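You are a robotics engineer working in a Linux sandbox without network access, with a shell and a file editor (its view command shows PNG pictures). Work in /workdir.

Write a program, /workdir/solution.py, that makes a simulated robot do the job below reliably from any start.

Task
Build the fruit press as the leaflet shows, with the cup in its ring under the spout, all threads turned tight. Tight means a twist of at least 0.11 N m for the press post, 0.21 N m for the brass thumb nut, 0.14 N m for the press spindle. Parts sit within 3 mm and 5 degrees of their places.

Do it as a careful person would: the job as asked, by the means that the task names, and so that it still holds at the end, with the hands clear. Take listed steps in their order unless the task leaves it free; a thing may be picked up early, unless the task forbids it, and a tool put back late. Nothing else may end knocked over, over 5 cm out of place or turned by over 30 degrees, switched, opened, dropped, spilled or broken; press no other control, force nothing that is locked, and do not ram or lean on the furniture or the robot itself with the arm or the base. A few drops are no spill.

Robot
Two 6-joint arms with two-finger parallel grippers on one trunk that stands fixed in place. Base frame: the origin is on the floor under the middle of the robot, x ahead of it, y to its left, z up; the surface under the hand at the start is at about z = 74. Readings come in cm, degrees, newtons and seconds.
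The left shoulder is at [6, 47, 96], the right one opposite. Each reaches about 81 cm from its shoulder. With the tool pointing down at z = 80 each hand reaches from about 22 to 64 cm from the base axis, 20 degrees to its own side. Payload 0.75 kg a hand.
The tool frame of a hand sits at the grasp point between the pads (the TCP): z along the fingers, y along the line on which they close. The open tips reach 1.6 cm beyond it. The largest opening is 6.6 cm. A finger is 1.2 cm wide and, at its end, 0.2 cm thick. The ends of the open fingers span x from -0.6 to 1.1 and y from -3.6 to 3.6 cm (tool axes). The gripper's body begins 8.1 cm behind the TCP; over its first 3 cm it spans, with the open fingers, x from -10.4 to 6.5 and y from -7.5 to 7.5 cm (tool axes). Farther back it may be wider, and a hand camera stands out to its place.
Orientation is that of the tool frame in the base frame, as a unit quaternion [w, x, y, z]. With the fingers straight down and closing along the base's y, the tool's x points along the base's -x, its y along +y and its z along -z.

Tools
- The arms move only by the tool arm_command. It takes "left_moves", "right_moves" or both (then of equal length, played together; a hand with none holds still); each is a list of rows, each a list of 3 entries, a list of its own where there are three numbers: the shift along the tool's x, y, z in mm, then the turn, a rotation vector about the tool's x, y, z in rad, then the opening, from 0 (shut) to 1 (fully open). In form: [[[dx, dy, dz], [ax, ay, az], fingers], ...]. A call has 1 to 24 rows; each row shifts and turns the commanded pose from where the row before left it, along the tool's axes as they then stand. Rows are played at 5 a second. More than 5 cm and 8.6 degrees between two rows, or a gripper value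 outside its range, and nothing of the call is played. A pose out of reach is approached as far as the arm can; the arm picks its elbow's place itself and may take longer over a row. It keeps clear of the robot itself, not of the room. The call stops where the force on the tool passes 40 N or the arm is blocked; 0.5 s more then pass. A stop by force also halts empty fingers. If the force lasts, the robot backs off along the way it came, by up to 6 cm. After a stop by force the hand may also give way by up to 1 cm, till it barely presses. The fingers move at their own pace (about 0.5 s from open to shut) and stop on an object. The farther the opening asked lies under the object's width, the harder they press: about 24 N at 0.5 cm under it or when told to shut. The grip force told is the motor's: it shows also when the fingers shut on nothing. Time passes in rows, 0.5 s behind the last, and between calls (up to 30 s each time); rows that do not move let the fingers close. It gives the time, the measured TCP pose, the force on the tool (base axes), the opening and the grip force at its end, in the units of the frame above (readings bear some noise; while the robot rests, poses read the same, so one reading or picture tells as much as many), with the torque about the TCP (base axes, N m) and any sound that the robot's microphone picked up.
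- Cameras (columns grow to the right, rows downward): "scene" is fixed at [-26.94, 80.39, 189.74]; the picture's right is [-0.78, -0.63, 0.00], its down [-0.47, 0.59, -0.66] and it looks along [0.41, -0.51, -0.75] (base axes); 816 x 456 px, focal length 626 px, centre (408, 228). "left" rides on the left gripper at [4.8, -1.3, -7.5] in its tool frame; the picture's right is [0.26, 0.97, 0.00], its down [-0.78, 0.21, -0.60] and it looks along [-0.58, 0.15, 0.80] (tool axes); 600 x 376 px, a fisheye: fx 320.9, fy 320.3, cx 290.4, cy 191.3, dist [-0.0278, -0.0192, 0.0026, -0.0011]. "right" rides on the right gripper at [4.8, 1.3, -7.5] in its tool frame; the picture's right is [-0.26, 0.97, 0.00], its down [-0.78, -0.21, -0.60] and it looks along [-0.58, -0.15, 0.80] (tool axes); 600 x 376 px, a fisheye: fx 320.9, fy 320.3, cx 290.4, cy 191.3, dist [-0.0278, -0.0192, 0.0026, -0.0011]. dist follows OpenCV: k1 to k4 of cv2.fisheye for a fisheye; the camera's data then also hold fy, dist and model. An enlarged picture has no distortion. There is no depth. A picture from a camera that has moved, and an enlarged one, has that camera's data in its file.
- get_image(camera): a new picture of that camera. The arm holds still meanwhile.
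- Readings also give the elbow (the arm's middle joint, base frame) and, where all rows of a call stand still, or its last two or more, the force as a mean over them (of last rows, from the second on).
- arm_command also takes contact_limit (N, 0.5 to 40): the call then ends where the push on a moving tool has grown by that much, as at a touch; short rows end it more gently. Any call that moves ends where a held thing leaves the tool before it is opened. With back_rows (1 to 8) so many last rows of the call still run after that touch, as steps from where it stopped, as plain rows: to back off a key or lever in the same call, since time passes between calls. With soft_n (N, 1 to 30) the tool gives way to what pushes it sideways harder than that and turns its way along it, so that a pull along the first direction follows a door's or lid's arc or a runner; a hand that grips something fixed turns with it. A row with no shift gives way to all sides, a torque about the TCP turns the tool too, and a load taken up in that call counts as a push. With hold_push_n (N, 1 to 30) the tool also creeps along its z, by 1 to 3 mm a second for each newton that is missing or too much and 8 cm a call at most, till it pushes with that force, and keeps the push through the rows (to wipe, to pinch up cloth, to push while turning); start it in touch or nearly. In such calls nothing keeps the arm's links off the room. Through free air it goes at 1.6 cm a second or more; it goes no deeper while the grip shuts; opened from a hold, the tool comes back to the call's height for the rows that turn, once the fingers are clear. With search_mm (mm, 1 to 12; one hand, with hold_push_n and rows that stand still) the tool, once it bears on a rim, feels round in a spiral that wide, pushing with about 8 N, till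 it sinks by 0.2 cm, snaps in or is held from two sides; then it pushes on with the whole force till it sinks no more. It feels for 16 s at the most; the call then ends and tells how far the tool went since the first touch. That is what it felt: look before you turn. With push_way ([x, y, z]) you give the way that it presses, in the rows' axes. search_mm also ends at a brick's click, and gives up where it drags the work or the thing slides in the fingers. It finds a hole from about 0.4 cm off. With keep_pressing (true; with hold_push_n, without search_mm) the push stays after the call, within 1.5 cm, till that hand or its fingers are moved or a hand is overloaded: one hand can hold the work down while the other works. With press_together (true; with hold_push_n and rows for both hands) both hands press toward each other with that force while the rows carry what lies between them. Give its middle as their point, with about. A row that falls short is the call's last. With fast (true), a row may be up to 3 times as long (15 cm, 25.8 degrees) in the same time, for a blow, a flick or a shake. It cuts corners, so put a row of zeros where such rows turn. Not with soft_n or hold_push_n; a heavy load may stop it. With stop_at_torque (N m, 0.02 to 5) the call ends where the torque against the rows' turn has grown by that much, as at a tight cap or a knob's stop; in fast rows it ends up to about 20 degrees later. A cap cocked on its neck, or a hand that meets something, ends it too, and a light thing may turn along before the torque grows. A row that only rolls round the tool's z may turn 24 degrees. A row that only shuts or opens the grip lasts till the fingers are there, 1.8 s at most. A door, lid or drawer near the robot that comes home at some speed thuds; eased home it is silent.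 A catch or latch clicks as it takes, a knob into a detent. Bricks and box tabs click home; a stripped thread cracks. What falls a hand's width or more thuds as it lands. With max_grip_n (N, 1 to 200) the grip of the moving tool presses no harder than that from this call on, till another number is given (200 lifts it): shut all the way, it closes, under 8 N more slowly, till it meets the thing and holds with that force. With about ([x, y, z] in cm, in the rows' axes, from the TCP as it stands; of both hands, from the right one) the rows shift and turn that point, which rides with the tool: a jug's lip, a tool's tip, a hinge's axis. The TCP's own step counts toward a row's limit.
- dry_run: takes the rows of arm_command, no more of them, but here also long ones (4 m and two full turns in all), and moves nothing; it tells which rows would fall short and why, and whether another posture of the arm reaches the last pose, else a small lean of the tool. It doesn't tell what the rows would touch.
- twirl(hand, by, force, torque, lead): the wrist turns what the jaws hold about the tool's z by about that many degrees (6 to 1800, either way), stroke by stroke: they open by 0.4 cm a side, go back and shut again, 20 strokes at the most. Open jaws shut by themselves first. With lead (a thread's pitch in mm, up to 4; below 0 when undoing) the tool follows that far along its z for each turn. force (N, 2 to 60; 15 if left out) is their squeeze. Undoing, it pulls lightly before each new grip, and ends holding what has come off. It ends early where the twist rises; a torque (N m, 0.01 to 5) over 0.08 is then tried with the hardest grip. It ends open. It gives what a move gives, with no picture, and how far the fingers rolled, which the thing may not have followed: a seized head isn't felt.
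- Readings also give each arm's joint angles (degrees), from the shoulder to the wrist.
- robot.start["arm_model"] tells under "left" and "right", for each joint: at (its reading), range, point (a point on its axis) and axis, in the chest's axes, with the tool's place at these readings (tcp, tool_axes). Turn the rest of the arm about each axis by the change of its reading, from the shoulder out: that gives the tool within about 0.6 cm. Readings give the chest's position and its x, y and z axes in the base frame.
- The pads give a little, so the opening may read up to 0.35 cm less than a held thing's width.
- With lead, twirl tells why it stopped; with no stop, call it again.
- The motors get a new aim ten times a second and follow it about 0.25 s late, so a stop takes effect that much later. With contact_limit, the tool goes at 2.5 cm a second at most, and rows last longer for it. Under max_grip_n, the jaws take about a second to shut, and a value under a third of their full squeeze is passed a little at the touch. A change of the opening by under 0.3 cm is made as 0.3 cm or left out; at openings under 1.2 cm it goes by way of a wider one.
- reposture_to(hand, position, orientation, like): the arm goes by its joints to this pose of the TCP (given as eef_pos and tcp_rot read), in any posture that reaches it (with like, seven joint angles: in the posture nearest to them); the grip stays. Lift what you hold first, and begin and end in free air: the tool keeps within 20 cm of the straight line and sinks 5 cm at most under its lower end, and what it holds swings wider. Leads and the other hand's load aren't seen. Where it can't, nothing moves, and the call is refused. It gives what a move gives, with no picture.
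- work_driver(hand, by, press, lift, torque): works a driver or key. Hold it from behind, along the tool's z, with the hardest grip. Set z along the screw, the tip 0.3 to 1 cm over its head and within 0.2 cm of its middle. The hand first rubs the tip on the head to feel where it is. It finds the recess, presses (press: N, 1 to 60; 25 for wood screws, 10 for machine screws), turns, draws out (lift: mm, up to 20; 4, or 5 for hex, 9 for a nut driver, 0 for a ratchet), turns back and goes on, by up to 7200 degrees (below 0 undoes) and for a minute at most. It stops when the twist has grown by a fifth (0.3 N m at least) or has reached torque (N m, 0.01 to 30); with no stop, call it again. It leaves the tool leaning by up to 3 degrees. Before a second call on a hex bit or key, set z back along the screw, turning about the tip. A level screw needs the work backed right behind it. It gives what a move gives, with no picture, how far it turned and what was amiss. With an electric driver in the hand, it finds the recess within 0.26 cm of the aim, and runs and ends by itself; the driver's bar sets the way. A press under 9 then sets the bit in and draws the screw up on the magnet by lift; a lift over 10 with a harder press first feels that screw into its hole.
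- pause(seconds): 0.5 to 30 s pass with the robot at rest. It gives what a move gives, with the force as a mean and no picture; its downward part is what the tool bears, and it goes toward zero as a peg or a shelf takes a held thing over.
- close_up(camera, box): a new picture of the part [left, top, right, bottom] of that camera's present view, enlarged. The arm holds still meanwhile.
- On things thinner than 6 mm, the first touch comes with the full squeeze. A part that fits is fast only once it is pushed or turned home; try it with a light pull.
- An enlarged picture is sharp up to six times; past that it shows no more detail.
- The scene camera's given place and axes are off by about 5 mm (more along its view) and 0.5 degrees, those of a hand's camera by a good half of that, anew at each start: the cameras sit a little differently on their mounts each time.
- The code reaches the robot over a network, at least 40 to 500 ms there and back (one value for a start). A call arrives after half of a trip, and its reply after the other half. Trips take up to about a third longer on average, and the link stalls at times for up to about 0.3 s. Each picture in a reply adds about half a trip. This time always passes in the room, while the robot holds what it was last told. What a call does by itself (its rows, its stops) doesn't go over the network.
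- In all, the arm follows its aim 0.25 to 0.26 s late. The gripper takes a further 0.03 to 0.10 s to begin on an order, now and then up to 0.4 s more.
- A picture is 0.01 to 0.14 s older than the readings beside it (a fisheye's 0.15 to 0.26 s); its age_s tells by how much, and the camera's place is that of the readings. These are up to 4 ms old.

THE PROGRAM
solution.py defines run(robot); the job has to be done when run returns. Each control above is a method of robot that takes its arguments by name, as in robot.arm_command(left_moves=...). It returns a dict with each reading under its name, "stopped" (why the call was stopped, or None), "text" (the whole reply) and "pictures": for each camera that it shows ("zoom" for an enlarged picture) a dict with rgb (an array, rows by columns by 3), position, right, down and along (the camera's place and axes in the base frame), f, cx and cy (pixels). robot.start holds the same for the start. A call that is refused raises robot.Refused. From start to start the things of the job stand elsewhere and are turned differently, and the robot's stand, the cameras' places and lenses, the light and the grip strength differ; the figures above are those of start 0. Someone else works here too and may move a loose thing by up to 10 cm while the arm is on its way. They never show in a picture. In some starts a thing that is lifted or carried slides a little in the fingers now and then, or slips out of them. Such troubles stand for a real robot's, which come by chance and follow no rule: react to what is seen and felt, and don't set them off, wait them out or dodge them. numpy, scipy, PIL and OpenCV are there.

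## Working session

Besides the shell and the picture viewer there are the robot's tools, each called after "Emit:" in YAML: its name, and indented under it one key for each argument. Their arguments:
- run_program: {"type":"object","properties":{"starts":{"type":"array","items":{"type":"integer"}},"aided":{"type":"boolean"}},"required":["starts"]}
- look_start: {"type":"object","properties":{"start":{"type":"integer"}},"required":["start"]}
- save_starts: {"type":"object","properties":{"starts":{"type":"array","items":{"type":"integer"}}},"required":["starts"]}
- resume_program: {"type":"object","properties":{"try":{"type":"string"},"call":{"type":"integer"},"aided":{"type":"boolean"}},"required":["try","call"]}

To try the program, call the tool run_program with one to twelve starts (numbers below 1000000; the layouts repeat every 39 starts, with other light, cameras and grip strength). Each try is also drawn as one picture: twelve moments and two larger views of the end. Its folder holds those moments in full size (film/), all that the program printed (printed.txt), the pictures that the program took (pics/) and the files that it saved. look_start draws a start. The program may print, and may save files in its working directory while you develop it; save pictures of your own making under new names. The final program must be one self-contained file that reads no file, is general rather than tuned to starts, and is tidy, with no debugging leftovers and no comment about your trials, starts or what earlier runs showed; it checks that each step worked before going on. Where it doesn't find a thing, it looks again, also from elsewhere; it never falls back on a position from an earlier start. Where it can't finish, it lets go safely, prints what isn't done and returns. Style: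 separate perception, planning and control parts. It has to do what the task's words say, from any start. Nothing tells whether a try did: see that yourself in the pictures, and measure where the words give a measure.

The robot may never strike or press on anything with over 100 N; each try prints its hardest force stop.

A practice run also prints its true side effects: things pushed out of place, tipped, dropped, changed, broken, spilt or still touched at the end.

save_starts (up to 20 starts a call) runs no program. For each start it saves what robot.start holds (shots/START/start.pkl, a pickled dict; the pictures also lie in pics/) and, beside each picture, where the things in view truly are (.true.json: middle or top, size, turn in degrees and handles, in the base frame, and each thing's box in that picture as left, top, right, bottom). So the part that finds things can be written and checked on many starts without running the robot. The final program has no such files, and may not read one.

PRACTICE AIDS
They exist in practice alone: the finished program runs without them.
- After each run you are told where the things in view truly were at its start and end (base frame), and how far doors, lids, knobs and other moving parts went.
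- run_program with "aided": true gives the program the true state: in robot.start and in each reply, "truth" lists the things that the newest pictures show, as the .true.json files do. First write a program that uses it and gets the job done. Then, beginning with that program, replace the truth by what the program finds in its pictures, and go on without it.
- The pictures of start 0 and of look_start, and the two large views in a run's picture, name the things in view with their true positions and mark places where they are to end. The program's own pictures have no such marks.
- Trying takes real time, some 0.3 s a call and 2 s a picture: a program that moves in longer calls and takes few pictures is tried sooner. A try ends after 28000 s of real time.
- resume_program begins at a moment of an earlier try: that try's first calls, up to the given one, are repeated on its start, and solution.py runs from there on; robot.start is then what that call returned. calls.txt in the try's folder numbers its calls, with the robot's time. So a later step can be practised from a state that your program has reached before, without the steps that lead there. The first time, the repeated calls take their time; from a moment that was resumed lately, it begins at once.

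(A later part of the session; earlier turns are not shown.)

```bash
cd /workdir; cat src/g_control.py
```

```text
# ======================================================================================================================
# Control
# ======================================================================================================================

JOINT_STIFFNESS = np.array([140, 140, 140, 17.5, 17.5, 17.5])


def tool_reading(reply, hand):
    w, *axis = reply[hand + "_tcp_rot"]
    return from_twist([*reply[hand + "_eef_pos"], *(np.array(axis) / norm(axis) * 2 * math.atan2(norm(axis), w))])


def joint_reading(reply, hand):
    """The joint readings, sharpened with the finer reading of the tool's pose."""
    joints = np.delete(reply[hand + "_joint angles"], 2).astype(float)
    weights = np.array([1 / 0.01] * 3 + [1 / 0.002] * 3)
    rates = DRAWN[hand].jacobian(joints) * weights[:, None]
    error = to_twist(inv(DRAWN[hand].tool(joints)) @ tool_reading(reply, hand)) * weights
    return joints + np.linalg.solve(rates.T @ rates + np.eye(6) / 0.1 ** 2, rates.T @ error)


def usual_trail(hand, joints, load=0.0):
    """By how much the joints trail their commands when falling (first row) and rising, through friction, the arm's
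    weight and that of a load (N)."""
    tools = DRAWN[hand].tool(joints + np.degrees(0.001) * np.eye(7, 6, -1))
    own, outer = ((heights[1:] - heights[0]) / 0.001 for heights in ((tools @ shift(z=z))[:, 2, 3] for z in (-10, 1)))
    friction = [0.16, 0.05, 0.31, 0.18, 0.18, 0.2] + np.abs(own) * [0, 0.015, 0.005, 0.009, 0, 0]
    return own * [0, 0.0224, 0.0141, 0.052, 0.03, 0] + load * outer / JOINT_STIFFNESS + np.outer([-1, 1], friction)


def resampled(path, stations, marks):
    return np.stack([np.interp(marks, stations, angles) for angles in path.T], 1)


class Slipped(Stuck):
    """A load has left the fingers, last seen at some pose."""

    def __init__(self, part, frame):
        super().__init__(f"the {part.name} has left the fingers")
        self.part, self.frame = part, frame


class Arm:
    """Moves one arm along joint paths.

    Friction makes each joint trail its command, so the command leads it by what it has trailed in that direction."""

    JUMP = np.array([0.13, 0.2, 0.25, 0.45, 0.33, 0.4])
    ROW_GRAIN = np.array([0.01] * 3 + [0.0001] * 3)

    def __init__(self, robot, chain, arms):
        self.robot, self.chain, self.hand, self.arms = robot, chain, chain.hand, arms
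        self.extra_trail, self.rising = np.zeros((2, 6)), np.zeros(6, int)
        self.opening = self.sent_opening = FULL_OPENING
        self.load = self.in_tool = self.load_width = self.stopped = None
        self.in_step, self.bias = False, np.eye(4)
        self.read(robot.start)
        self.sent = tool_reading(robot.start, self.hand)

    def read(self, reply):
        self.joints, self.width = joint_reading(reply, self.hand), reply[self.hand + "_gripper_width"]
        self.force, self.torque = (np.array(reply[self.hand + key]) for key in ("_wrist_force", "_ft_torque"))

    def _take(self, reply):
        """Takes in the readings of both arms, since one that rests still creeps and may lose its load."""
        self.stopped = reply.get("stopped")
        for arm in self.arms.values():
            arm.read(reply)
        for arm in self.arms.values():
            if arm.load and arm.width < arm.load_width - 0.6:
                slipped, arm.load = Slipped(arm.load, arm.load_pose), None
                raise slipped

    @property
    def tool(self):
        return self.chain.tool(self.joints)

    @property
    def eye(self):
        return self.chain.camera(self.joints)[:3, 3]

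    @property
    def solids(self):
        return self.chain.solids(self.joints, self.width)

    @property
    def load_pose(self):
        return self.tool @ self.in_tool

    @property
    def grip(self):
        return Grip(inv(self.in_tool), self.load_width, 0)

    @property
    def load_solids(self):
        return placed(self.load_pose, self.load.shape.solids) if self.load else []

    def _trail(self, joints):
        return usual_trail(self.hand, joints, self.load.shape.weight if self.load else 0) + self.extra_trail

    def get_in_step(self):
        """Rows are steps from the robot's commanded pose, which is only known after it was given in full."""
        command = self.joints + self._trail(self.joints).mean(0)
        tool = DRAWN[self.hand].tool(command)
        try:
            reply = self.robot.reposture_to(hand=self.hand, position=tool[:3, 3].tolist(), orientation=quaternion_of(tool),
                                            like=np.insert(command, 2, 0).tolist())
        except self.robot.Refused:
            return
        self.sent, self.in_step = tool, True
        self._take(reply)

    def _play(self, commands, **options):
        """Sends commanded joint angles as rows, after one that waits for the fingers if their opening is new."""
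        sent, rows = self.sent, []
        for tool in [sent] * (self.opening != self.sent_opening) + list(DRAWN[self.hand].tool(commands)):
            far, turned = gap_between(sent, tool)
            for pieces in range(1 + int(max(far / 4.9, turned / 8.5)), 0, -1):
                step = np.round(to_twist(inv(sent) @ tool) / pieces / self.ROW_GRAIN) * self.ROW_GRAIN
                sent = sent @ from_twist(step)
                rows.append(([(10 * step[:3]).tolist(), step[3:].tolist(), min(1.0, self.opening / FULL_OPENING)], sent))
        for first in range(0, len(rows), 24):
            moves, ends = zip(*rows[first:first + 24])
            reply = self.robot.arm_command(**{self.hand + "_moves": list(moves)}, **options)
            self.sent, self.sent_opening = ends[-1], self.opening
            if reply.get("stopped"):
                self.sent, self.in_step = tool_reading(reply, self.hand), False
            self._take(reply)
            if self.stopped:
                return

    @property
    def _command(self):
        command = DRAWN[self.hand].joints_for(self.sent)
        return self.joints if np.isnan(command).any() else self.joints + wrapped(command - self.joints)

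    def _commands(self, postures):
        """The commands that bring the joints to each posture in turn."""
        commands, reached = [self._command], self.joints.copy()
        for goal in postures:
            going = np.abs(goal - reached) > 0.15 * self.JUMP
            self.rising[going], reached[going] = (goal > reached)[going], goal[going]
            commands.append(np.where(going, reached + self._trail(reached)[self.rising, range(6)], commands[-1]))
        return np.array(commands[1:])

    def _learn(self, before):
        """Takes note of how far the joints trail after a move through free air."""
        surprise = self._command - self.joints - self._trail(self.joints)[self.rising, range(6)]
        slid = (2 * self.rising - 1) * (self.joints - before) > 0.8 * self.JUMP
        self.extra_trail[self.rising, range(6)] += 0.1 * surprise.clip(-1, 1) * slid

    def follow(self, path, pace=1.0, free=True, **options):
        """Runs along a joint path, starting and ending gently. Tells whether it got to the end."""
        pieces = 1 + int(np.abs(np.diff(path, axis=0)).max() / 6)
        path = resampled(path, np.arange(len(path)), np.linspace(0, len(path) - 1, (len(path) - 1) * pieces + 1))
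        far, turned = gap_between(*(self.chain.tool(part) for part in (path[:-1], path[1:])))
        run = np.r_[0, np.cumsum(np.max([far / 3.2, turned / 6.2, np.abs(np.diff(path, axis=0)).max(1) / 9], 0))] / pace
        legs = max(1, math.ceil(run[-1] / 19))
        ramp = np.ones(1)
        while ramp.sum() < run[-1] / legs:
            ramp = np.minimum(1, 0.3 * np.minimum(np.arange(len(ramp) + 1), np.arange(len(ramp), -1, -1)) + 0.3)
        for leg in range(legs):
            marks = (leg + np.cumsum(ramp) / ramp.sum()) * run[-1] / legs
            before = self.joints
            self._play(self._commands(resampled(path, run, marks)), **options)
            if self.stopped:
                return False
            if free and self.in_step:
                self._learn(before)
        return True

    def _postures(self, tools):
        postures = self.chain.joints_for(tools)
        if not joint_room(postures).min() > -4 or np.abs(np.diff([self.joints, *postures], axis=0)).max() > 90:
            raise Stuck(f"the way is out of the {self.hand} arm's reach")
        return postures

    def trace(self, tools, pace=0.4, free=True, **options):
        """Takes the tool through a series of poses."""
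        return self.follow(np.vstack([self.joints, self._postures(tools)]), pace, free, **options)

    def line(self, goal, pace=0.4, free=True, **options):
        far, turned = gap_between(self.tool, goal)
        return self.trace(between(self.tool, goal, np.linspace(0, 1, 2 + int(far + turned / 3))[1:]), pace, free, **options)

    def venture(self, tools, pace, free=True):
        """Takes the tool through a series of poses, as far as the joints allow."""
        path = np.vstack([self.joints, self.chain.joints_for(tools)])
        able = (joint_room(path) > min(0, joint_room(self.joints) - 0.5)) & (np.abs(path - self.joints).max(1) < 120)
        able = np.minimum.accumulate(able)
        if able.sum() > 1:
            self.follow(path[able], pace, free)

    def withdraw(self, distance, pace):
        """Draws the hand back along its fingers."""
        self.venture(self.tool @ shift(z=-np.linspace(0, distance, 11)[1:]), pace)

    def approach(self, goal, back, points, within, tries=6, loose=(0, 0, 0), sunk=np.inf):
        """Slides the tool to a goal from a shift back, till points that ride with it land within some distance of
        their places, not counting a loose direction, or have sunk so far against it. Tells how far off they are.

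        A sticking joint cannot creep, so each correction takes a new run-up."""
        loose, aim = np.array(loose, float), goal
        for attempt in range(tries):
            shares = [1, 1, 0.65, 0.3, 0] if attempt else [1, 0.65, 0.3, 0]
            self._play(self._commands(self._postures(pose(np.outer(shares, back)) @ aim)))
            short = loose @ (self.tool - goal)[:3, 3]
            landed = pose(-short * loose) @ self.tool
            misses = moved(landed, points) - moved(goal, points)
            off = norm(misses - np.outer(misses @ loose, loose), axis=1).max()
            note("approach", attempt, off=off, miss=(moved(self.tool, points) - moved(goal, points)).mean(0), force=self.force)
            if off < within or -short > sunk or self.stopped or attempt == tries - 1:
                break
            aim = aim @ from_twist(0.55 * to_twist(inv(landed) @ goal))
        self.bias = inv(goal) @ aim
        return off

    def relax(self):
        """Takes the push off whatever the tool leans on, leaving the joints where they are."""
        self._play((self.joints + self._trail(self.joints).mean(0))[None])

    def push(self, point, force):
        """Leans on something with a point of the tool, with about some force, by bending the soft joints."""
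        torques = (moved(self.chain.tool(self.joints + np.degrees(0.001) * np.eye(6)), point) - moved(self.tool, point)) @ force / 0.001
        trail = self._trail(self.joints)
        command = self.joints + trail.mean(0) + np.ptp(trail, axis=0) / 2 * np.tanh(torques / JOINT_STIFFNESS / 0.3)
        self._play(np.linspace(self._command, command + torques / JOINT_STIFFNESS, 5)[1:])

    def open_to(self, opening, **options):
        self.opening, self.sent_opening = opening, None
        self._play(np.zeros((0, 6)), **options)
```

```bash
cd /workdir; sed -n 1,290p src/h_job.py
```

```text
# ======================================================================================================================
# The job
# ======================================================================================================================

SHORT_STROKE, FIRM_TWIST, CRANK_PUSH = 35, 0.24, 11.0

# Rounds of the first look: where, from the press, each hand's camera looks on its own side, and where the scene's.
SURVEYS = [(((-12, 10), (14, 12), (14, 38), (-8, 46), (-6, 28)), ((28, -25),)),
           (((-14, 22), (4, 18), (22, 26), (6, 52), (-14, 56)), ((0, -42), (0, -10), (0, 22), (0, 50), (28, 10)))]


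class Job:
    def __init__(self, robot):
        start = robot.start
        self.robot = robot
        self.calibration = Calibration({hand: inv(tool_reading(start, hand)) @ Picture(start["pictures"][hand]).stated for hand in SIDES})
        self.arms = {}
        self.arms.update({hand: Arm(robot, chain, self.arms) for hand, chain in self.calibration.chains.items()})
        self.world = World(self.calibration)
        self.eyes = Eyes(robot, self.world, self.arms)

    def other(self, arm):
        return self.arms[other_hand(arm.hand)]

    def space(self, arm, opening=None, without=()):
        """The room that an arm has as things stand."""
        other, load = self.other(arm), arm.load and placed(arm.in_tool, arm.load.shape.solids)
        solids = self.world.obstacles(without) + other.solids + other.load_solids
        return Space(arm.chain, solids, max(arm.width, arm.opening) if opening is None else opening, load)

    def make_room(self, arm, postures):
        """Parks the other arm if it is in the way of some postures."""
        other = self.other(arm)
        if not other.load and Space(arm.chain, other.solids).clearance(postures).min() < 3:
            self.park(other)

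    def route(self, arm, joints, margin):
        """A free way to a posture, if possible one that keeps the load upright; or None."""
        space = self.space(arm)
        path = space.route(arm.joints, joints, margin, arm.in_tool[:3, 2]) if arm.load else None
        return space.route(arm.joints, joints, margin) if path is None else path

    def go(self, arm, joints, margin=2.5):
        """Takes an arm to a posture on a free way."""
        if np.isnan(joints).any():
            raise Stuck(f"the place is out of the {arm.hand} arm's reach")
        if np.abs(joints - arm.joints).max() < 0.01:
            return
        self.make_room(arm, joints[None])
        path = self.route(arm, joints, margin)
        if path is None and np.abs(joints - parking(arm.hand)).max() > 5:
            self.park(self.other(arm))
            path = self.route(arm, joints, margin)
        if path is None:
            raise Stuck(f"no free way for the {arm.hand} arm")
        if not arm.follow(path, 0.8 if arm.load else 1.0):
            raise Stuck(f"the {arm.hand} arm was stopped on its way")

    def park(self, arm):
        if np.abs(arm.joints - parking(arm.hand)).max() > 5:
            self.go(arm, parking(arm.hand))
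        if not arm.in_step:
            arm.get_in_step()

    def wake(self):
        """Brings both hands over the bench; one that starts by the wall or beyond it first climbs clear of it."""
        sure = self.eyes.overview(self.robot.start)
        for arm in self.arms.values():
            aside = arm.tool[1, 3] - self.world.press[1, 3]
            if aside > 45:
                if aside < 72 and arm.tool[2, 3] < WALL_TOP - 2:
                    arm.follow(np.linspace(arm.joints, arm.joints + [20, 0, 0, 0, 0, 0], 9), 0.5)
                arm.follow(way_up(arm.chain, arm.joints, WALL_TOP + 9), 0.5)
                arm.follow(np.linspace(arm.joints, np.where([1, 0, 0, 0, 0, 1], parking(arm.hand), arm.joints), 30))
            arm.follow(np.linspace(arm.joints, parking(arm.hand), 30))
            arm.get_in_step()
        if not sure:
            self.eyes.overview(self.robot.get_image(camera="scene"))

    def calibrate(self, arm):
        """Looks at the press from postures that differ as much as they can."""
        hand, calibration = arm.hand, self.calibration
        tried = [arm.joints]
        while len(tried) < 15:
            count = sum(sighting.hand == hand for sighting in calibration.sightings)
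            if count >= 7:
                return
            margin = 5.0 if count < 2 else 3.0
            postures, far = viewpoints(self.space(arm), moved(calibration.press, (-2, 0, 5)), (26, 32, 40), margin)
            novelty = norm((postures[:, None] - tried) * [2, 1.5, 1, 0.7, 1, 0.5], axis=2).min(1)
            downward = -arm.chain.tool(postures)[:, 2, 2]
            merit = np.minimum(novelty, 40 + 30 * count) - far - 0.12 * np.abs(postures - arm.joints).max(1)
            tried.append(postures[(merit + 100 * downward / (1 + count)).argmax()])
            self.go(arm, tried[-1], margin)
            self.eyes.sight_press(hand)
        raise Stuck(f"the {hand} camera does not find the press")

    def look_at(self, arm, target, distances, avoid=()):
        """Moves a camera to look down at a point, if it can from a place that differs from those to avoid."""
        postures, far = viewpoints(self.space(arm), target, distances)
        if len(postures):
            tools = arm.chain.tool(postures)
            merit = -150 * tools[:, 2, 2] - far - 0.15 * np.abs(postures - arm.joints).max(1)
            for place in avoid:
                merit -= 6 * (15 - norm((tools @ arm.chain.mount)[:, :3, 3] - place, axis=1)).clip(0)
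            self.go(arm, postures[merit.argmax()])
        return len(postures) > 0

    def survey(self):
        """Calibrates both arms and finds all parts; for those that do not show at once, it looks from other places."""
        world, pictures = self.world, []
        for arm in self.arms.values():
            self.calibrate(arm)
            self.park(arm)
        self.eyes.align_scene()
        for spots, overlooked in SURVEYS:
            for arm in self.arms.values():
                for x, y in spots:
                    if self.look_at(arm, moved(world.press, (x, y * SIDES[arm.hand], 2)), (40, 46)):
                        pictures.append(self.eyes.scan(arm.hand))
                self.park(arm)
            pictures += [self.eyes.overlook(moved(world.press, (x, y, 0)), 20) for x, y in overlooked]
            for part in world.loose:
                if part.pose is None:
                    world.put(part, self.eyes.search(part, pictures))
            unseen = [part for part in world.loose if part.pose is None and part is not world.leaflet]
            self.pictures = pictures
            if not unseen:
                world.surveyed = True
                return
        raise Stuck(f"the {unseen[0].name} is not found")

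    def lost(self, part, sign):
        """Takes note that a part is not where it was thought to be, and gives the trouble to raise."""
        self.world.lose(part, part.pose)
        return Stuck(f"the {part.name} has to be found again: {sign}")

    def find(self, part, target):
        """Looks for a missing part from several places: first about where it was last seen, then all over the bench."""
        world, near, pictures = self.world, moved(part.last_seen, part.shape.middle), []
        guesses = [frame for frame in (part.last_seen, part.taken_at, world.press @ target.seats[0], world.press @ target.home)
                   if frame is not None and norm(frame[:2, 3] - near[:2]) < 8]
        all_over = [moved(world.press, (x, y * side, 0)) for side in (1, -1) for x, y in SURVEYS[0][0]]
        for spots, about in (([near] * 2, near), ([near], near), (all_over, None)):
            for x, y, _ in spots:
                spot = np.array([x, y, TABLE + 2])
                arm = min(self.arms.values(), key=lambda arm: norm(arm.chain.stand[:3, 3] - spot))
                if self.look_at(arm, spot, (36, 42), [picture.camera[:3, 3] for picture in pictures]):
                    pictures.append(self.eyes.scan(arm.hand))
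            seen = self.eyes.search(part, pictures, about, guesses) if pictures else None
            if seen is not None:
                part.last_seen = None
                world.settle(part, seen, target)
                return
        raise Stuck(f"the {part.name} is not found")

    def study(self, part):
        """Measures from two places close by how a part lies on its side, as it may lean on something."""
        middle, pictures = moved(part.pose, part.shape.middle), []
        arm = min(self.arms.values(), key=lambda arm: norm(arm.chain.stand[:3, 3] - middle))
        for _ in range(2):
            if self.look_at(arm, middle, (17, 20, 24), [picture.camera[:3, 3] for picture in pictures]):
                pictures.append(self.eyes.photograph(arm.hand, moved(part.pose, part.shape.corners), 0.1, [part]))
        for shifts, degrees in ((0.7, 7), (0.3, 4)):
            seen = self.eyes.measure(part, pictures, part.pose, [spread_about(part.pose, pose(middle), shifts, degrees)])
            if seen is None:
                raise self.lost(part, "it no longer lies where it did")
            part.pose = seen

    def close_on(self, arm, part, frame, grip):
        """From a little way back, shuts the fingers on a part that has some pose. Tells whether they hold it."""
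        goal = frame @ grip.tool
        arm.line(goal @ shift(z=-1.8), 0.5)
        arm.approach(goal, -1.2 * goal[:3, 2], [(PAD_MIDDLE, 0, 1.0)], 0.2, 4)
        if arm.stopped:
            return False
        error = to_twist(inv(goal) @ arm.tool)
        arm.open_to(0)
        note("closed", part.name, width=arm.width, wanted=grip.width, error=error * [1, 1, 1, 57, 57, 57], grip=self.robot.last[arm.hand + "_gripper_force"])
        if not -0.45 < arm.width - grip.width < 0.25:
            return False
        arm.load, arm.load_width, arm.in_tool = part, arm.width, inv(grip.tool @ from_twist(error * [1, 0, 1, 0, 1, 0]))
        return True

    def let_go(self, arm):
        arm.load = None
        if not arm.opening:
            arm.open_to(opening_for(arm.width + 0.1, RELEASE_GAP))
        arm.withdraw(2, 0.25)
        arm.withdraw(3, 0.5)

    def lift(self, arm, way):
        """Lifts a load out of its seat. Tells whether it came; one that binds is eased and then pulled straight up."""
        start = arm.tool
        for attempt in range(3):
            if attempt:
                arm.relax()
                arm.push((PAD_MIDDLE, 0, 1.0), (2 + 2 * attempt) * UP)
            arm.line(pose(way) @ start, 0.3, free=False)
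            note("lifted", rise=(arm.tool - start)[:3, 3], force=arm.force)
            if (arm.tool - start)[2, 3] > way[2] - 1.2:
                return True
        arm.line(start, 0.3, free=False)
        return False

    def pick_up(self, parts, target):
        """Takes one of some like parts. Gives the arm that holds it."""
        world = self.world
        if lean_of(parts[0].pose) > 20:
            self.study(parts[0])
        cost, hand, part, variant, grip = plan_pick(world, parts, target)
        if not np.isfinite(cost):
            raise Stuck(f"no hand can grip the {part.name}")
        note("pick", part.name, hand, cost=cost, width=grip.width, at=moved(grip.tool, (PAD_MIDDLE, 0, 1)), tilt=180 - lean_of(part.pose @ variant @ grip.tool))
        arm = self.arms[hand]
        arm.opening = opening_for(grip.width, TAKING_GAP)
        self.go(arm, arm.chain.joints_for(part.pose @ variant @ grip.tool @ shift(z=-5)))
        if not self.eyes.locate(hand, part):
            raise self.lost(part, "it is no longer where it was")
        if not self.close_on(arm, part, part.pose @ variant, grip):
            raise self.lost(part, "the fingers missed it")
        part.taken_at, in_press = part.pose, inv(world.press) @ part.pose
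        world.take_out(part, None)
        by_seat = norm((in_press - target.seats[0])[:3, 3]) < 2.5
        if not self.lift(arm, world.press[:3, :3] @ target.way_out(in_press) if by_seat else LIFT * UP):
            part.pose = arm.load_pose
            self.let_go(arm)
            raise Stuck(f"the {part.name} binds in its seat")
        return arm

    def hand_over(self, giver, target):
        """Passes a load to the other hand. Tells whether there is a way to do that."""
        taker, part, world = self.other(giver), giver.load, self.world
        costs = putting_costs(taker.chain, world.obstacles(), part.shape, part.shape.grips, target.within(world.press)).min((1, 2))
        met = meeting(giver.chain, taker.chain, giver.grip, part.shape, np.where(costs < AWKWARD - 1, costs, np.inf), world.obstacles())
        if not met:
            return False
        _, posture, grip = met
        note("hand over", part.name, cost=met[0], at=moved(grip.tool, (PAD_MIDDLE, 0, 1)))
        self.go(giver, posture)
        self.eyes.measure_load(giver, [self.eyes.photograph(giver.hand, moved(giver.load_pose, part.shape.corners))])
        taker.opening = opening_for(grip.width, TAKING_GAP)
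        self.go(taker, taker.chain.joints_for(giver.load_pose @ grip.tool @ shift(z=-5)))
        seen = self.eyes.locate_load(taker, giver)
        if seen is None or not self.close_on(taker, part, seen, grip):
            raise Stuck(f"the {taker.hand} hand does not get hold of the {part.name}")
        self.let_go(giver)
        self.park(giver)
        return True

    def set_down(self, arm, target=None):
        """Puts a load on a free spot, from where a target can be served if one is given."""
        part = arm.load
        spot = plan_rest(self.world, arm.chain, part, arm.grip, target)
        if spot is None:
            raise Stuck(f"there is no place to set the {part.name} down")
        note("set down", part.name, at=(inv(self.world.press) @ spot)[:3, 3])
        self.go(arm, arm.chain.joints_for(shift(z=LIFT) @ spot @ inv(arm.in_tool)))
        arm.line(shift(z=-0.4) @ spot @ inv(arm.in_tool), 0.25, free=False)
        arm.relax()
        part.pose = pose((*arm.load_pose[:2, 3], spot[2, 3]), spot[:3, :3])
        self.let_go(arm)

    def choose_seat(self, arm, target):
        """The seat at which a hand can best let go of its load, turning the load's frame to suit; or None."""
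        shape, world = arm.load.shape, self.world
        costs = putting_costs(arm.chain, world.obstacles(), shape, [arm.grip], target.within(world.press))[0]
        seat, way = np.unravel_index(costs.argmin(), costs.shape)
        note("seat", target.name, cost=costs.min(), seat=seat)
        if costs.min() > AWKWARD:
            return None
        arm.in_tool = arm.in_tool @ inv(shape.symmetries[way])
        return target.seats[seat]

    def attend(self, arm, joints, frame, shape, avoid=()):
        """Before a hand goes to a posture, brings the other one's camera to watch a part that will then have a pose."""
        other, world = self.other(arm), self.world
        coming = arm.chain.solids(joints, arm.width)
        points = moved(frame, shape.corners + (shape.middle - shape.corners) * [0, 0, 0.1])
        points = np.vstack([points, *[points[points[:, 2] < points[:, 2].mean()]] * 2])
        space = Space(other.chain, world.obstacles() + arm.solids + arm.load_solids + coming + placed(frame, shape.solids))
        posture = side_view(space, other.joints, points, world.part_solids() + coming, arm.chain.camera(joints)[:3, 3],
                            arm.chain.tool(joints)[:3, 1], avoid)
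        if posture is not None:
            self.go(other, posture)

    def look_at_seat(self, shape, *frames):
        points = np.vstack([moved(frame, shape.corners) for frame in frames])
        return [self.eyes.at_press(hand, points) for hand in SIDES]
```

```bash
cd /workdir; sed -n 290,560p src/h_job.py
```

```text
    def aim(self, arm, target, seat, avoid):
        """Brings a load to hover by its seat and measures it from two sides. Tells whether it hangs about as thought."""
        shape, press, thought = arm.load.shape, self.world.press, arm.in_tool
        hover = press @ pose(target.way_out(seat)) @ seat
        posture = arm.chain.joints_for(hover @ inv(thought))
        self.attend(arm, posture, hover, shape, avoid)
        self.go(arm, posture)
        seen = self.eyes.measure_load(arm, self.look_at_seat(shape, arm.load_pose, press @ seat))
        return seen and gap_between(thought, arm.in_tool)[1] < 7

    def put_in(self, arm, target, seat):
        """Feeds a load into its seat. Tells whether it went in; if not, it is drawn out again."""
        press, corners, floor = self.world.press, arm.load.shape.corners, seat[2, 3]

        def tool_at(height):
            return press @ shift(z=height - floor) @ seat @ inv(arm.in_tool)

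        def height():
            return (inv(press) @ arm.load_pose)[2, 3]

        lead = seat @ standing(0, 0, -0.3, -np.linspace(0, target.lead_in, 10)[1:])
        if target.lead_in:
            self.make_room(arm, arm.chain.joints_for(press @ lead @ inv(arm.in_tool)))
        if height() > target.mouth + 2:
            arm.line(tool_at(target.mouth + 1.1), 0.3)
        above = 0.3 if target.thread else 0.05
        foot = moved(arm.in_tool, corners[corners[:, 2] < 0.5])
        arm.approach(tool_at(target.mouth + above), 0.8 * UP, foot, target.play, loose=UP, sunk=above + 0.35)
        lag, entered = np.clip(height() - target.mouth - above, 0, 0.8), max(target.mouth - 0.3, (target.mouth + floor) / 2)
        for goal in (target.mouth - 0.75, floor - 0.25, floor - 0.7):
            if goal < target.mouth - 0.7:
                arm.line(tool_at(goal - lag) @ arm.bias, 0.22, free=False)
                note("pushed", goal=goal - floor, lag=lag, at=to_twist(inv(press @ seat) @ arm.load_pose) * [1, 1, 1, 57, 57, 57], force=arm.force)
                if height() > entered or height() < floor + 0.15:
                    break
        if not floor - 0.35 < height() < min(floor + 0.3, entered):
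            arm.line(tool_at(target.mouth + target.hover[2]), 0.25, free=False)
            return False
        if target.lead_in:
            arm.venture(press @ shift(z=-lag) @ lead @ inv(arm.in_tool) @ arm.bias, 0.35, free=False)
            note("led in", at=to_twist(inv(press @ seat) @ arm.load_pose) * [1, 1, 1, 57, 57, 57], force=arm.force, torque=arm.torque)
        return True

    def slide_in(self, arm, target, seat):
        """Sets a load down short of its seat and slides it there. Tells whether it got there; if not, it is drawn back."""
        press = self.world.press
        goal, back = press @ shift(z=-0.1) @ seat @ inv(arm.in_tool), press[:3, :3] @ (target.hover * [1, 1, 0])
        arm.line(pose(back) @ goal, 0.25, free=False)
        arm.line(pose(back / 3) @ goal, 0.25, free=False)
        off = arm.approach(goal, back / 3, [arm.in_tool[:3, 3]], target.play, loose=UP)
        note("slid", at=to_twist(inv(self.world.press @ seat) @ arm.load_pose) * [1, 1, 1, 57, 57, 57], force=arm.force)
        if off > 0.2:
            arm.line(pose(back) @ goal, 0.25, free=False)
        return off <= 0.2

    def inspect(self, arm, part, doubt):
        """Measures a part that this hand has let go of in the press, and checks that it sits in its place."""
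        world, target = self.world, part.target
        for attempt in range(2):
            self.attend(arm, arm.joints, part.pose, part.shape, [self.other(arm).eye] * attempt)
            pictures = self.look_at_seat(part.shape, part.pose)
            seen = self.eyes.measure(part, pictures, world.press @ part.seat, [doubt, 9 * doubt])
            if seen is not None:
                note("placed", part.name, off=to_twist(inv(world.press @ part.seat) @ seen) * [1, 1, 1, 57, 57, 57], at=(inv(world.press) @ seen)[:3, 3], yaw=yaw_of(inv(world.press) @ seen))
            if seen is not None and (attempt or target.holds(part.shape, inv(world.press) @ seen)):
                world.settle(part, seen, target)
                if not part.target:
                    raise Stuck(f"the {part.name} does not sit in its place")
                return
        raise self.lost(part, "it is not seen in its place")

    def fit_part(self, shape, target):
        """Brings a part of some shape into its seat."""
        eyes = []
        for attempt in range(8):
            arm = next((arm for arm in self.arms.values() if arm.load), None) or self.pick_up(self.world.supply(shape), target)
            part, seat = arm.load, self.choose_seat(arm, target)
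            if seat is None:
                if not self.hand_over(arm, target):
                    self.set_down(arm, target)
            elif self.aim(arm, target, seat, eyes[attempt % 2:]) and (self.slide_in if target.hover[0] else self.put_in)(arm, target, seat):
                arm.relax()
                yaw = yaw_of(inv(self.world.press) @ arm.load_pose)
                self.world.build_in(part, standing(*seat[:3, 3], yaw) if target.thread else target.home, target)
                self.let_go(arm)
                self.inspect(arm, part, spread([0.1, 0.1, 0.3], [2, 2, 3]))
                return
            else:
                eyes.append(self.other(arm).eye)
        raise Stuck(f"the {target.name} does not go in")

    def stroke(self, arm, sweep, part, degrees, steps=1, **options):
        """Grips a part, turns it by up to some degrees, and swings back open.

        Gives the turn, and the greatest twist at the ends of the steps in which it was made."""
        thread, bearings = part.target.thread, sweep.bearings[:1 + round(degrees / 5)]
        frames = self.world.press @ part.seat @ shift(z=thread.pitch * (bearings - bearings[0]) / 360)
        tools, twists = sweep.tools(frames, bearings), []
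        arm.open_to(0)
        if not -0.45 < arm.width - thread.hold.width < 0.25:
            raise self.lost(part, "the fingers that were to turn it missed it")
        for piece in np.array_split(tools[1:], min(steps, len(tools) - 1)):
            through = arm.trace(piece, 1.3 if degrees > SHORT_STROKE else 0.7, free=False, **options)
            twists.append(arm.torque[2])
            if not through:
                break
        reached = gap_between(tools, arm.tool)[1].argmin()
        note("stroke", turned=bearings[0] - bearings[reached], width=arm.width, twist=np.array(twists), off=to_twist(inv(tools[reached]) @ arm.tool)[:3], true=tr(self.robot, 'press post' if thread is POST_THREAD else 'brass thumb nut'))
        arm.opening = opening_for(thread.hold.width, SWEEP_GAP)
        if not through or steps > 1:
            arm.open_to(arm.opening)
        if not through:
            arm.get_in_step()
        arm.trace(sweep.tools(frames[reached], bearings[reached::-1]), 1.3)
        return bearings[0] - bearings[reached], max(twists)

    def screw_home(self, part, target):
        """Turns a post or a nut, which sits on its thread, down till it is tight.

        Long strokes take it most of the way. In short ones the fingers, which hold more than the twist that is asked
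        for, slip on it without being thrown off. The last stroke goes in steps, to read the twist."""
        thread, world, home = target.thread, self.world, target.home
        ends = [world.press @ target.seats[0], world.press @ home]
        sweeps = [plan_sweep(arm.chain, world.obstacles([part]), ends, thread.hold) for arm in self.arms.values()]
        if not any(sweeps):
            raise Stuck(f"no hand can turn the {target.name}")
        sweep = max(sweep for sweep in sweeps if sweep)
        arm = self.arms[sweep.hand]
        note("sweep", sweep.hand, tilt=sweep.tilt, span=np.ptp(sweep.bearings))

        def seat_with(left):
            return home @ shift(z=thread.pitch * left / 360)

        for attempt in range(4):
            left = np.clip(360 * (part.seat[2, 3] - home[2, 3]) / thread.pitch, 0, 360 * thread.turns)
            long_strokes = attempt < 2 and left > 450
            self.make_room(arm, arm.chain.joints_for(sweep.tools(ends[0], sweep.bearings)))
            arm.opening = opening_for(thread.hold.width, SWEEP_GAP)
            world.build_in(part, seat_with(left), target)
            first = sweep.tools(part.pose, sweep.bearings[0])
            self.go(arm, arm.chain.joints_for(first @ shift(z=-2)))
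            arm.line(first, 0.4)
            due, twists = left - 240 if long_strokes else min(1.3 * left + 120, 700), [0, 0]
            while due > 20 and min(twists[-2:]) < FIRM_TWIST:
                if long_strokes:
                    turned, twist = self.stroke(arm, sweep, part, due, stop_at_torque=0.27)
                    due = due if turned > min(due, np.ptp(sweep.bearings)) - 30 else 0
                else:
                    turned, twist = self.stroke(arm, sweep, part, SHORT_STROKE)
                due, left, twists = due - max(turned, 20), max(0, left - turned), twists + [twist]
                world.build_in(part, seat_with(left), target)
            twist = 0 if long_strokes else self.stroke(arm, sweep, part, SHORT_STROKE, 7)[1]
            self.let_go(arm)
            self.inspect(arm, part, spread([0.03, 0.03, 0.3], [0.2, 0.2, 2]))
            if part.seat[2, 3] - home[2, 3] < 0.06 and twist > 1.25 * thread.twist:
                return
        raise Stuck(f"the {target.name} does not get tight")

    def push_round(self, arm, crank, foot, start):
        """Makes one stroke of a crank. Tells whether the bar has stood firm against a hard push."""
        for angle in np.arange(start, crank.SPAN, 30):
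            tools = crank.tools(foot, np.linspace(angle, min(angle + 30, crank.SPAN), 4)[1:])
            arm.trace(tools, 0.35, free=False)
            reached = crank.angle_of(arm.tool, foot)
            lag = crank.angle_of(tools[-1], foot) - reached
            note("push", angle=int(reached), lag=lag, up=(arm.tool - tools[-1])[2, 3], F=-arm.force @ crank.way_at(reached))
            if lag > 15 or arm.stopped:
                for share in (0.6, 0.8, 1.0):
                    before = crank.angle_of(arm.tool, foot)
                    arm.push(crank.finger, share * CRANK_PUSH * (crank.way_at(before) - 0.2 * UP))
                    felt, went = -arm.force @ crank.way_at(before), crank.angle_of(arm.tool, foot) - reached
                    note("lean", went=went, up=(arm.tool - tools[-1])[2, 3], F=felt, force=arm.force, radius=norm((moved(arm.tool, crank.finger) - foot)[:2]))
                    if went > 30 or arm.stopped:
                        break
                arm.relax()
                return went < 30 and felt > 0.75 * CRANK_PUSH
        return False

    def crank_home(self, part, target):
        """Pushes the spindle's bar round, half a turn at a time, till the spindle bears hard on the ram."""
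        world, pitch = self.world, target.thread.pitch
        ends = [(world.press @ seat)[:3, 3] for seat in (target.seats[0], target.home)]
        cranks = [plan_crank(arm.chain, world.obstacles([part]), *ends) for arm in self.arms.values()]
        if not any(cranks):
            raise Stuck(f"no hand can turn the {target.name}")
        crank = max(crank for crank in cranks if crank)
        arm = self.arms[crank.hand]
        note("crank", crank)
        for _ in range(2 * target.thread.turns + 6):
            arm.opening, foot = 0, part.pose[:3, 3]
            start = crank.entry(arm.chain, part.pose)
            bar = start + (crank.first - yaw_of(part.pose) - start) % 180
            self.make_room(arm, arm.chain.joints_for(crank.tools(foot, np.linspace(start, crank.SPAN, 6))))
            self.go(arm, arm.chain.joints_for(crank.HOP @ crank.tools(foot, start)), 1.0)
            arm.line(crank.tools(foot, start), 0.4, free=False)
            firm = self.push_round(arm, crank, foot, start)
            reached = crank.angle_of(arm.tool, foot)
            if not arm.in_step:
                arm.get_in_step()
            arm.line(crank.tools(foot, reached - 8), 0.35, free=False)
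            arm.line(crank.HOP @ crank.tools(foot, reached - 8), 0.4)
            turned = max(0, reached + crank.AHEAD - bar)
            world.build_in(part, part.seat @ standing(0, 0, -pitch * turned / 360, -turned), target)
            self.inspect(arm, part, spread([0.05, 0.05, 0.12], [0.7, 0.7, 10]))
            if firm and part.seat[2, 3] < target.home[2, 3] + 0.3:
                arm.opening = FULL_OPENING / 2
                return
        raise Stuck(f"the {target.name} does not get tight")

    def install(self, shape, target):
        """Does one step of the leaflet, or what is left of it."""
        for part in self.world.missing:
            self.find(part, target)
        if not self.world.seated(target):
            self.fit_part(shape, target)
        if target.thread:
            (self.screw_home if target.thread.hold else self.crank_home)(self.world.seated(target), target)

    def free_hands(self):
        """After some trouble, takes the push off both arms and draws empty hands back from what they are at."""
        for arm in self.arms.values():
            if not arm.in_step:
                arm.get_in_step()
            if not arm.load and (not arm.opening or self.space(arm).clearance(arm.joints[None])[0] < 1):
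                arm.relax()
                self.let_go(arm)

    def persist(self, work, *details, attempts=6):
        """Does some work, and after each trouble gets the hands free and takes it up again."""
        for attempt in range(attempts):
            try:
                if attempt:
                    self.free_hands()
                return work(*details)
            except (Stuck, self.robot.Refused) as trouble:
                if isinstance(trouble, Slipped):
                    self.world.lose(trouble.part, trouble.frame)
                if attempt == attempts - 1:
                    raise Stuck(trouble) from trouble
                print(f"Trying again, since {trouble}.")
                note("trouble", trouble)

    def stand_clear(self):
        """Sets down whatever a hand still holds and takes both hands away from the press."""
        for arm in self.arms.values():
            if arm.load:
                self.set_down(arm)
        for arm in self.arms.values():
            self.park(arm)


def run(robot):
    job, steps = Job(robot), list(STEPS)
    try:
        job.persist(job.wake, attempts=2)
        job.persist(job.survey, attempts=3)
        while steps:
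            job.persist(job.install, *steps[0])
            steps.pop(0)
    except Stuck as trouble:
        print(f"Not done, since {trouble}: {', '.join(target.name for _, target in steps)}.")
    try:
        job.persist(job.stand_clear, attempts=3)
    except Stuck as trouble:
        print(f"The hands are not clear of the work, since {trouble}.")
```

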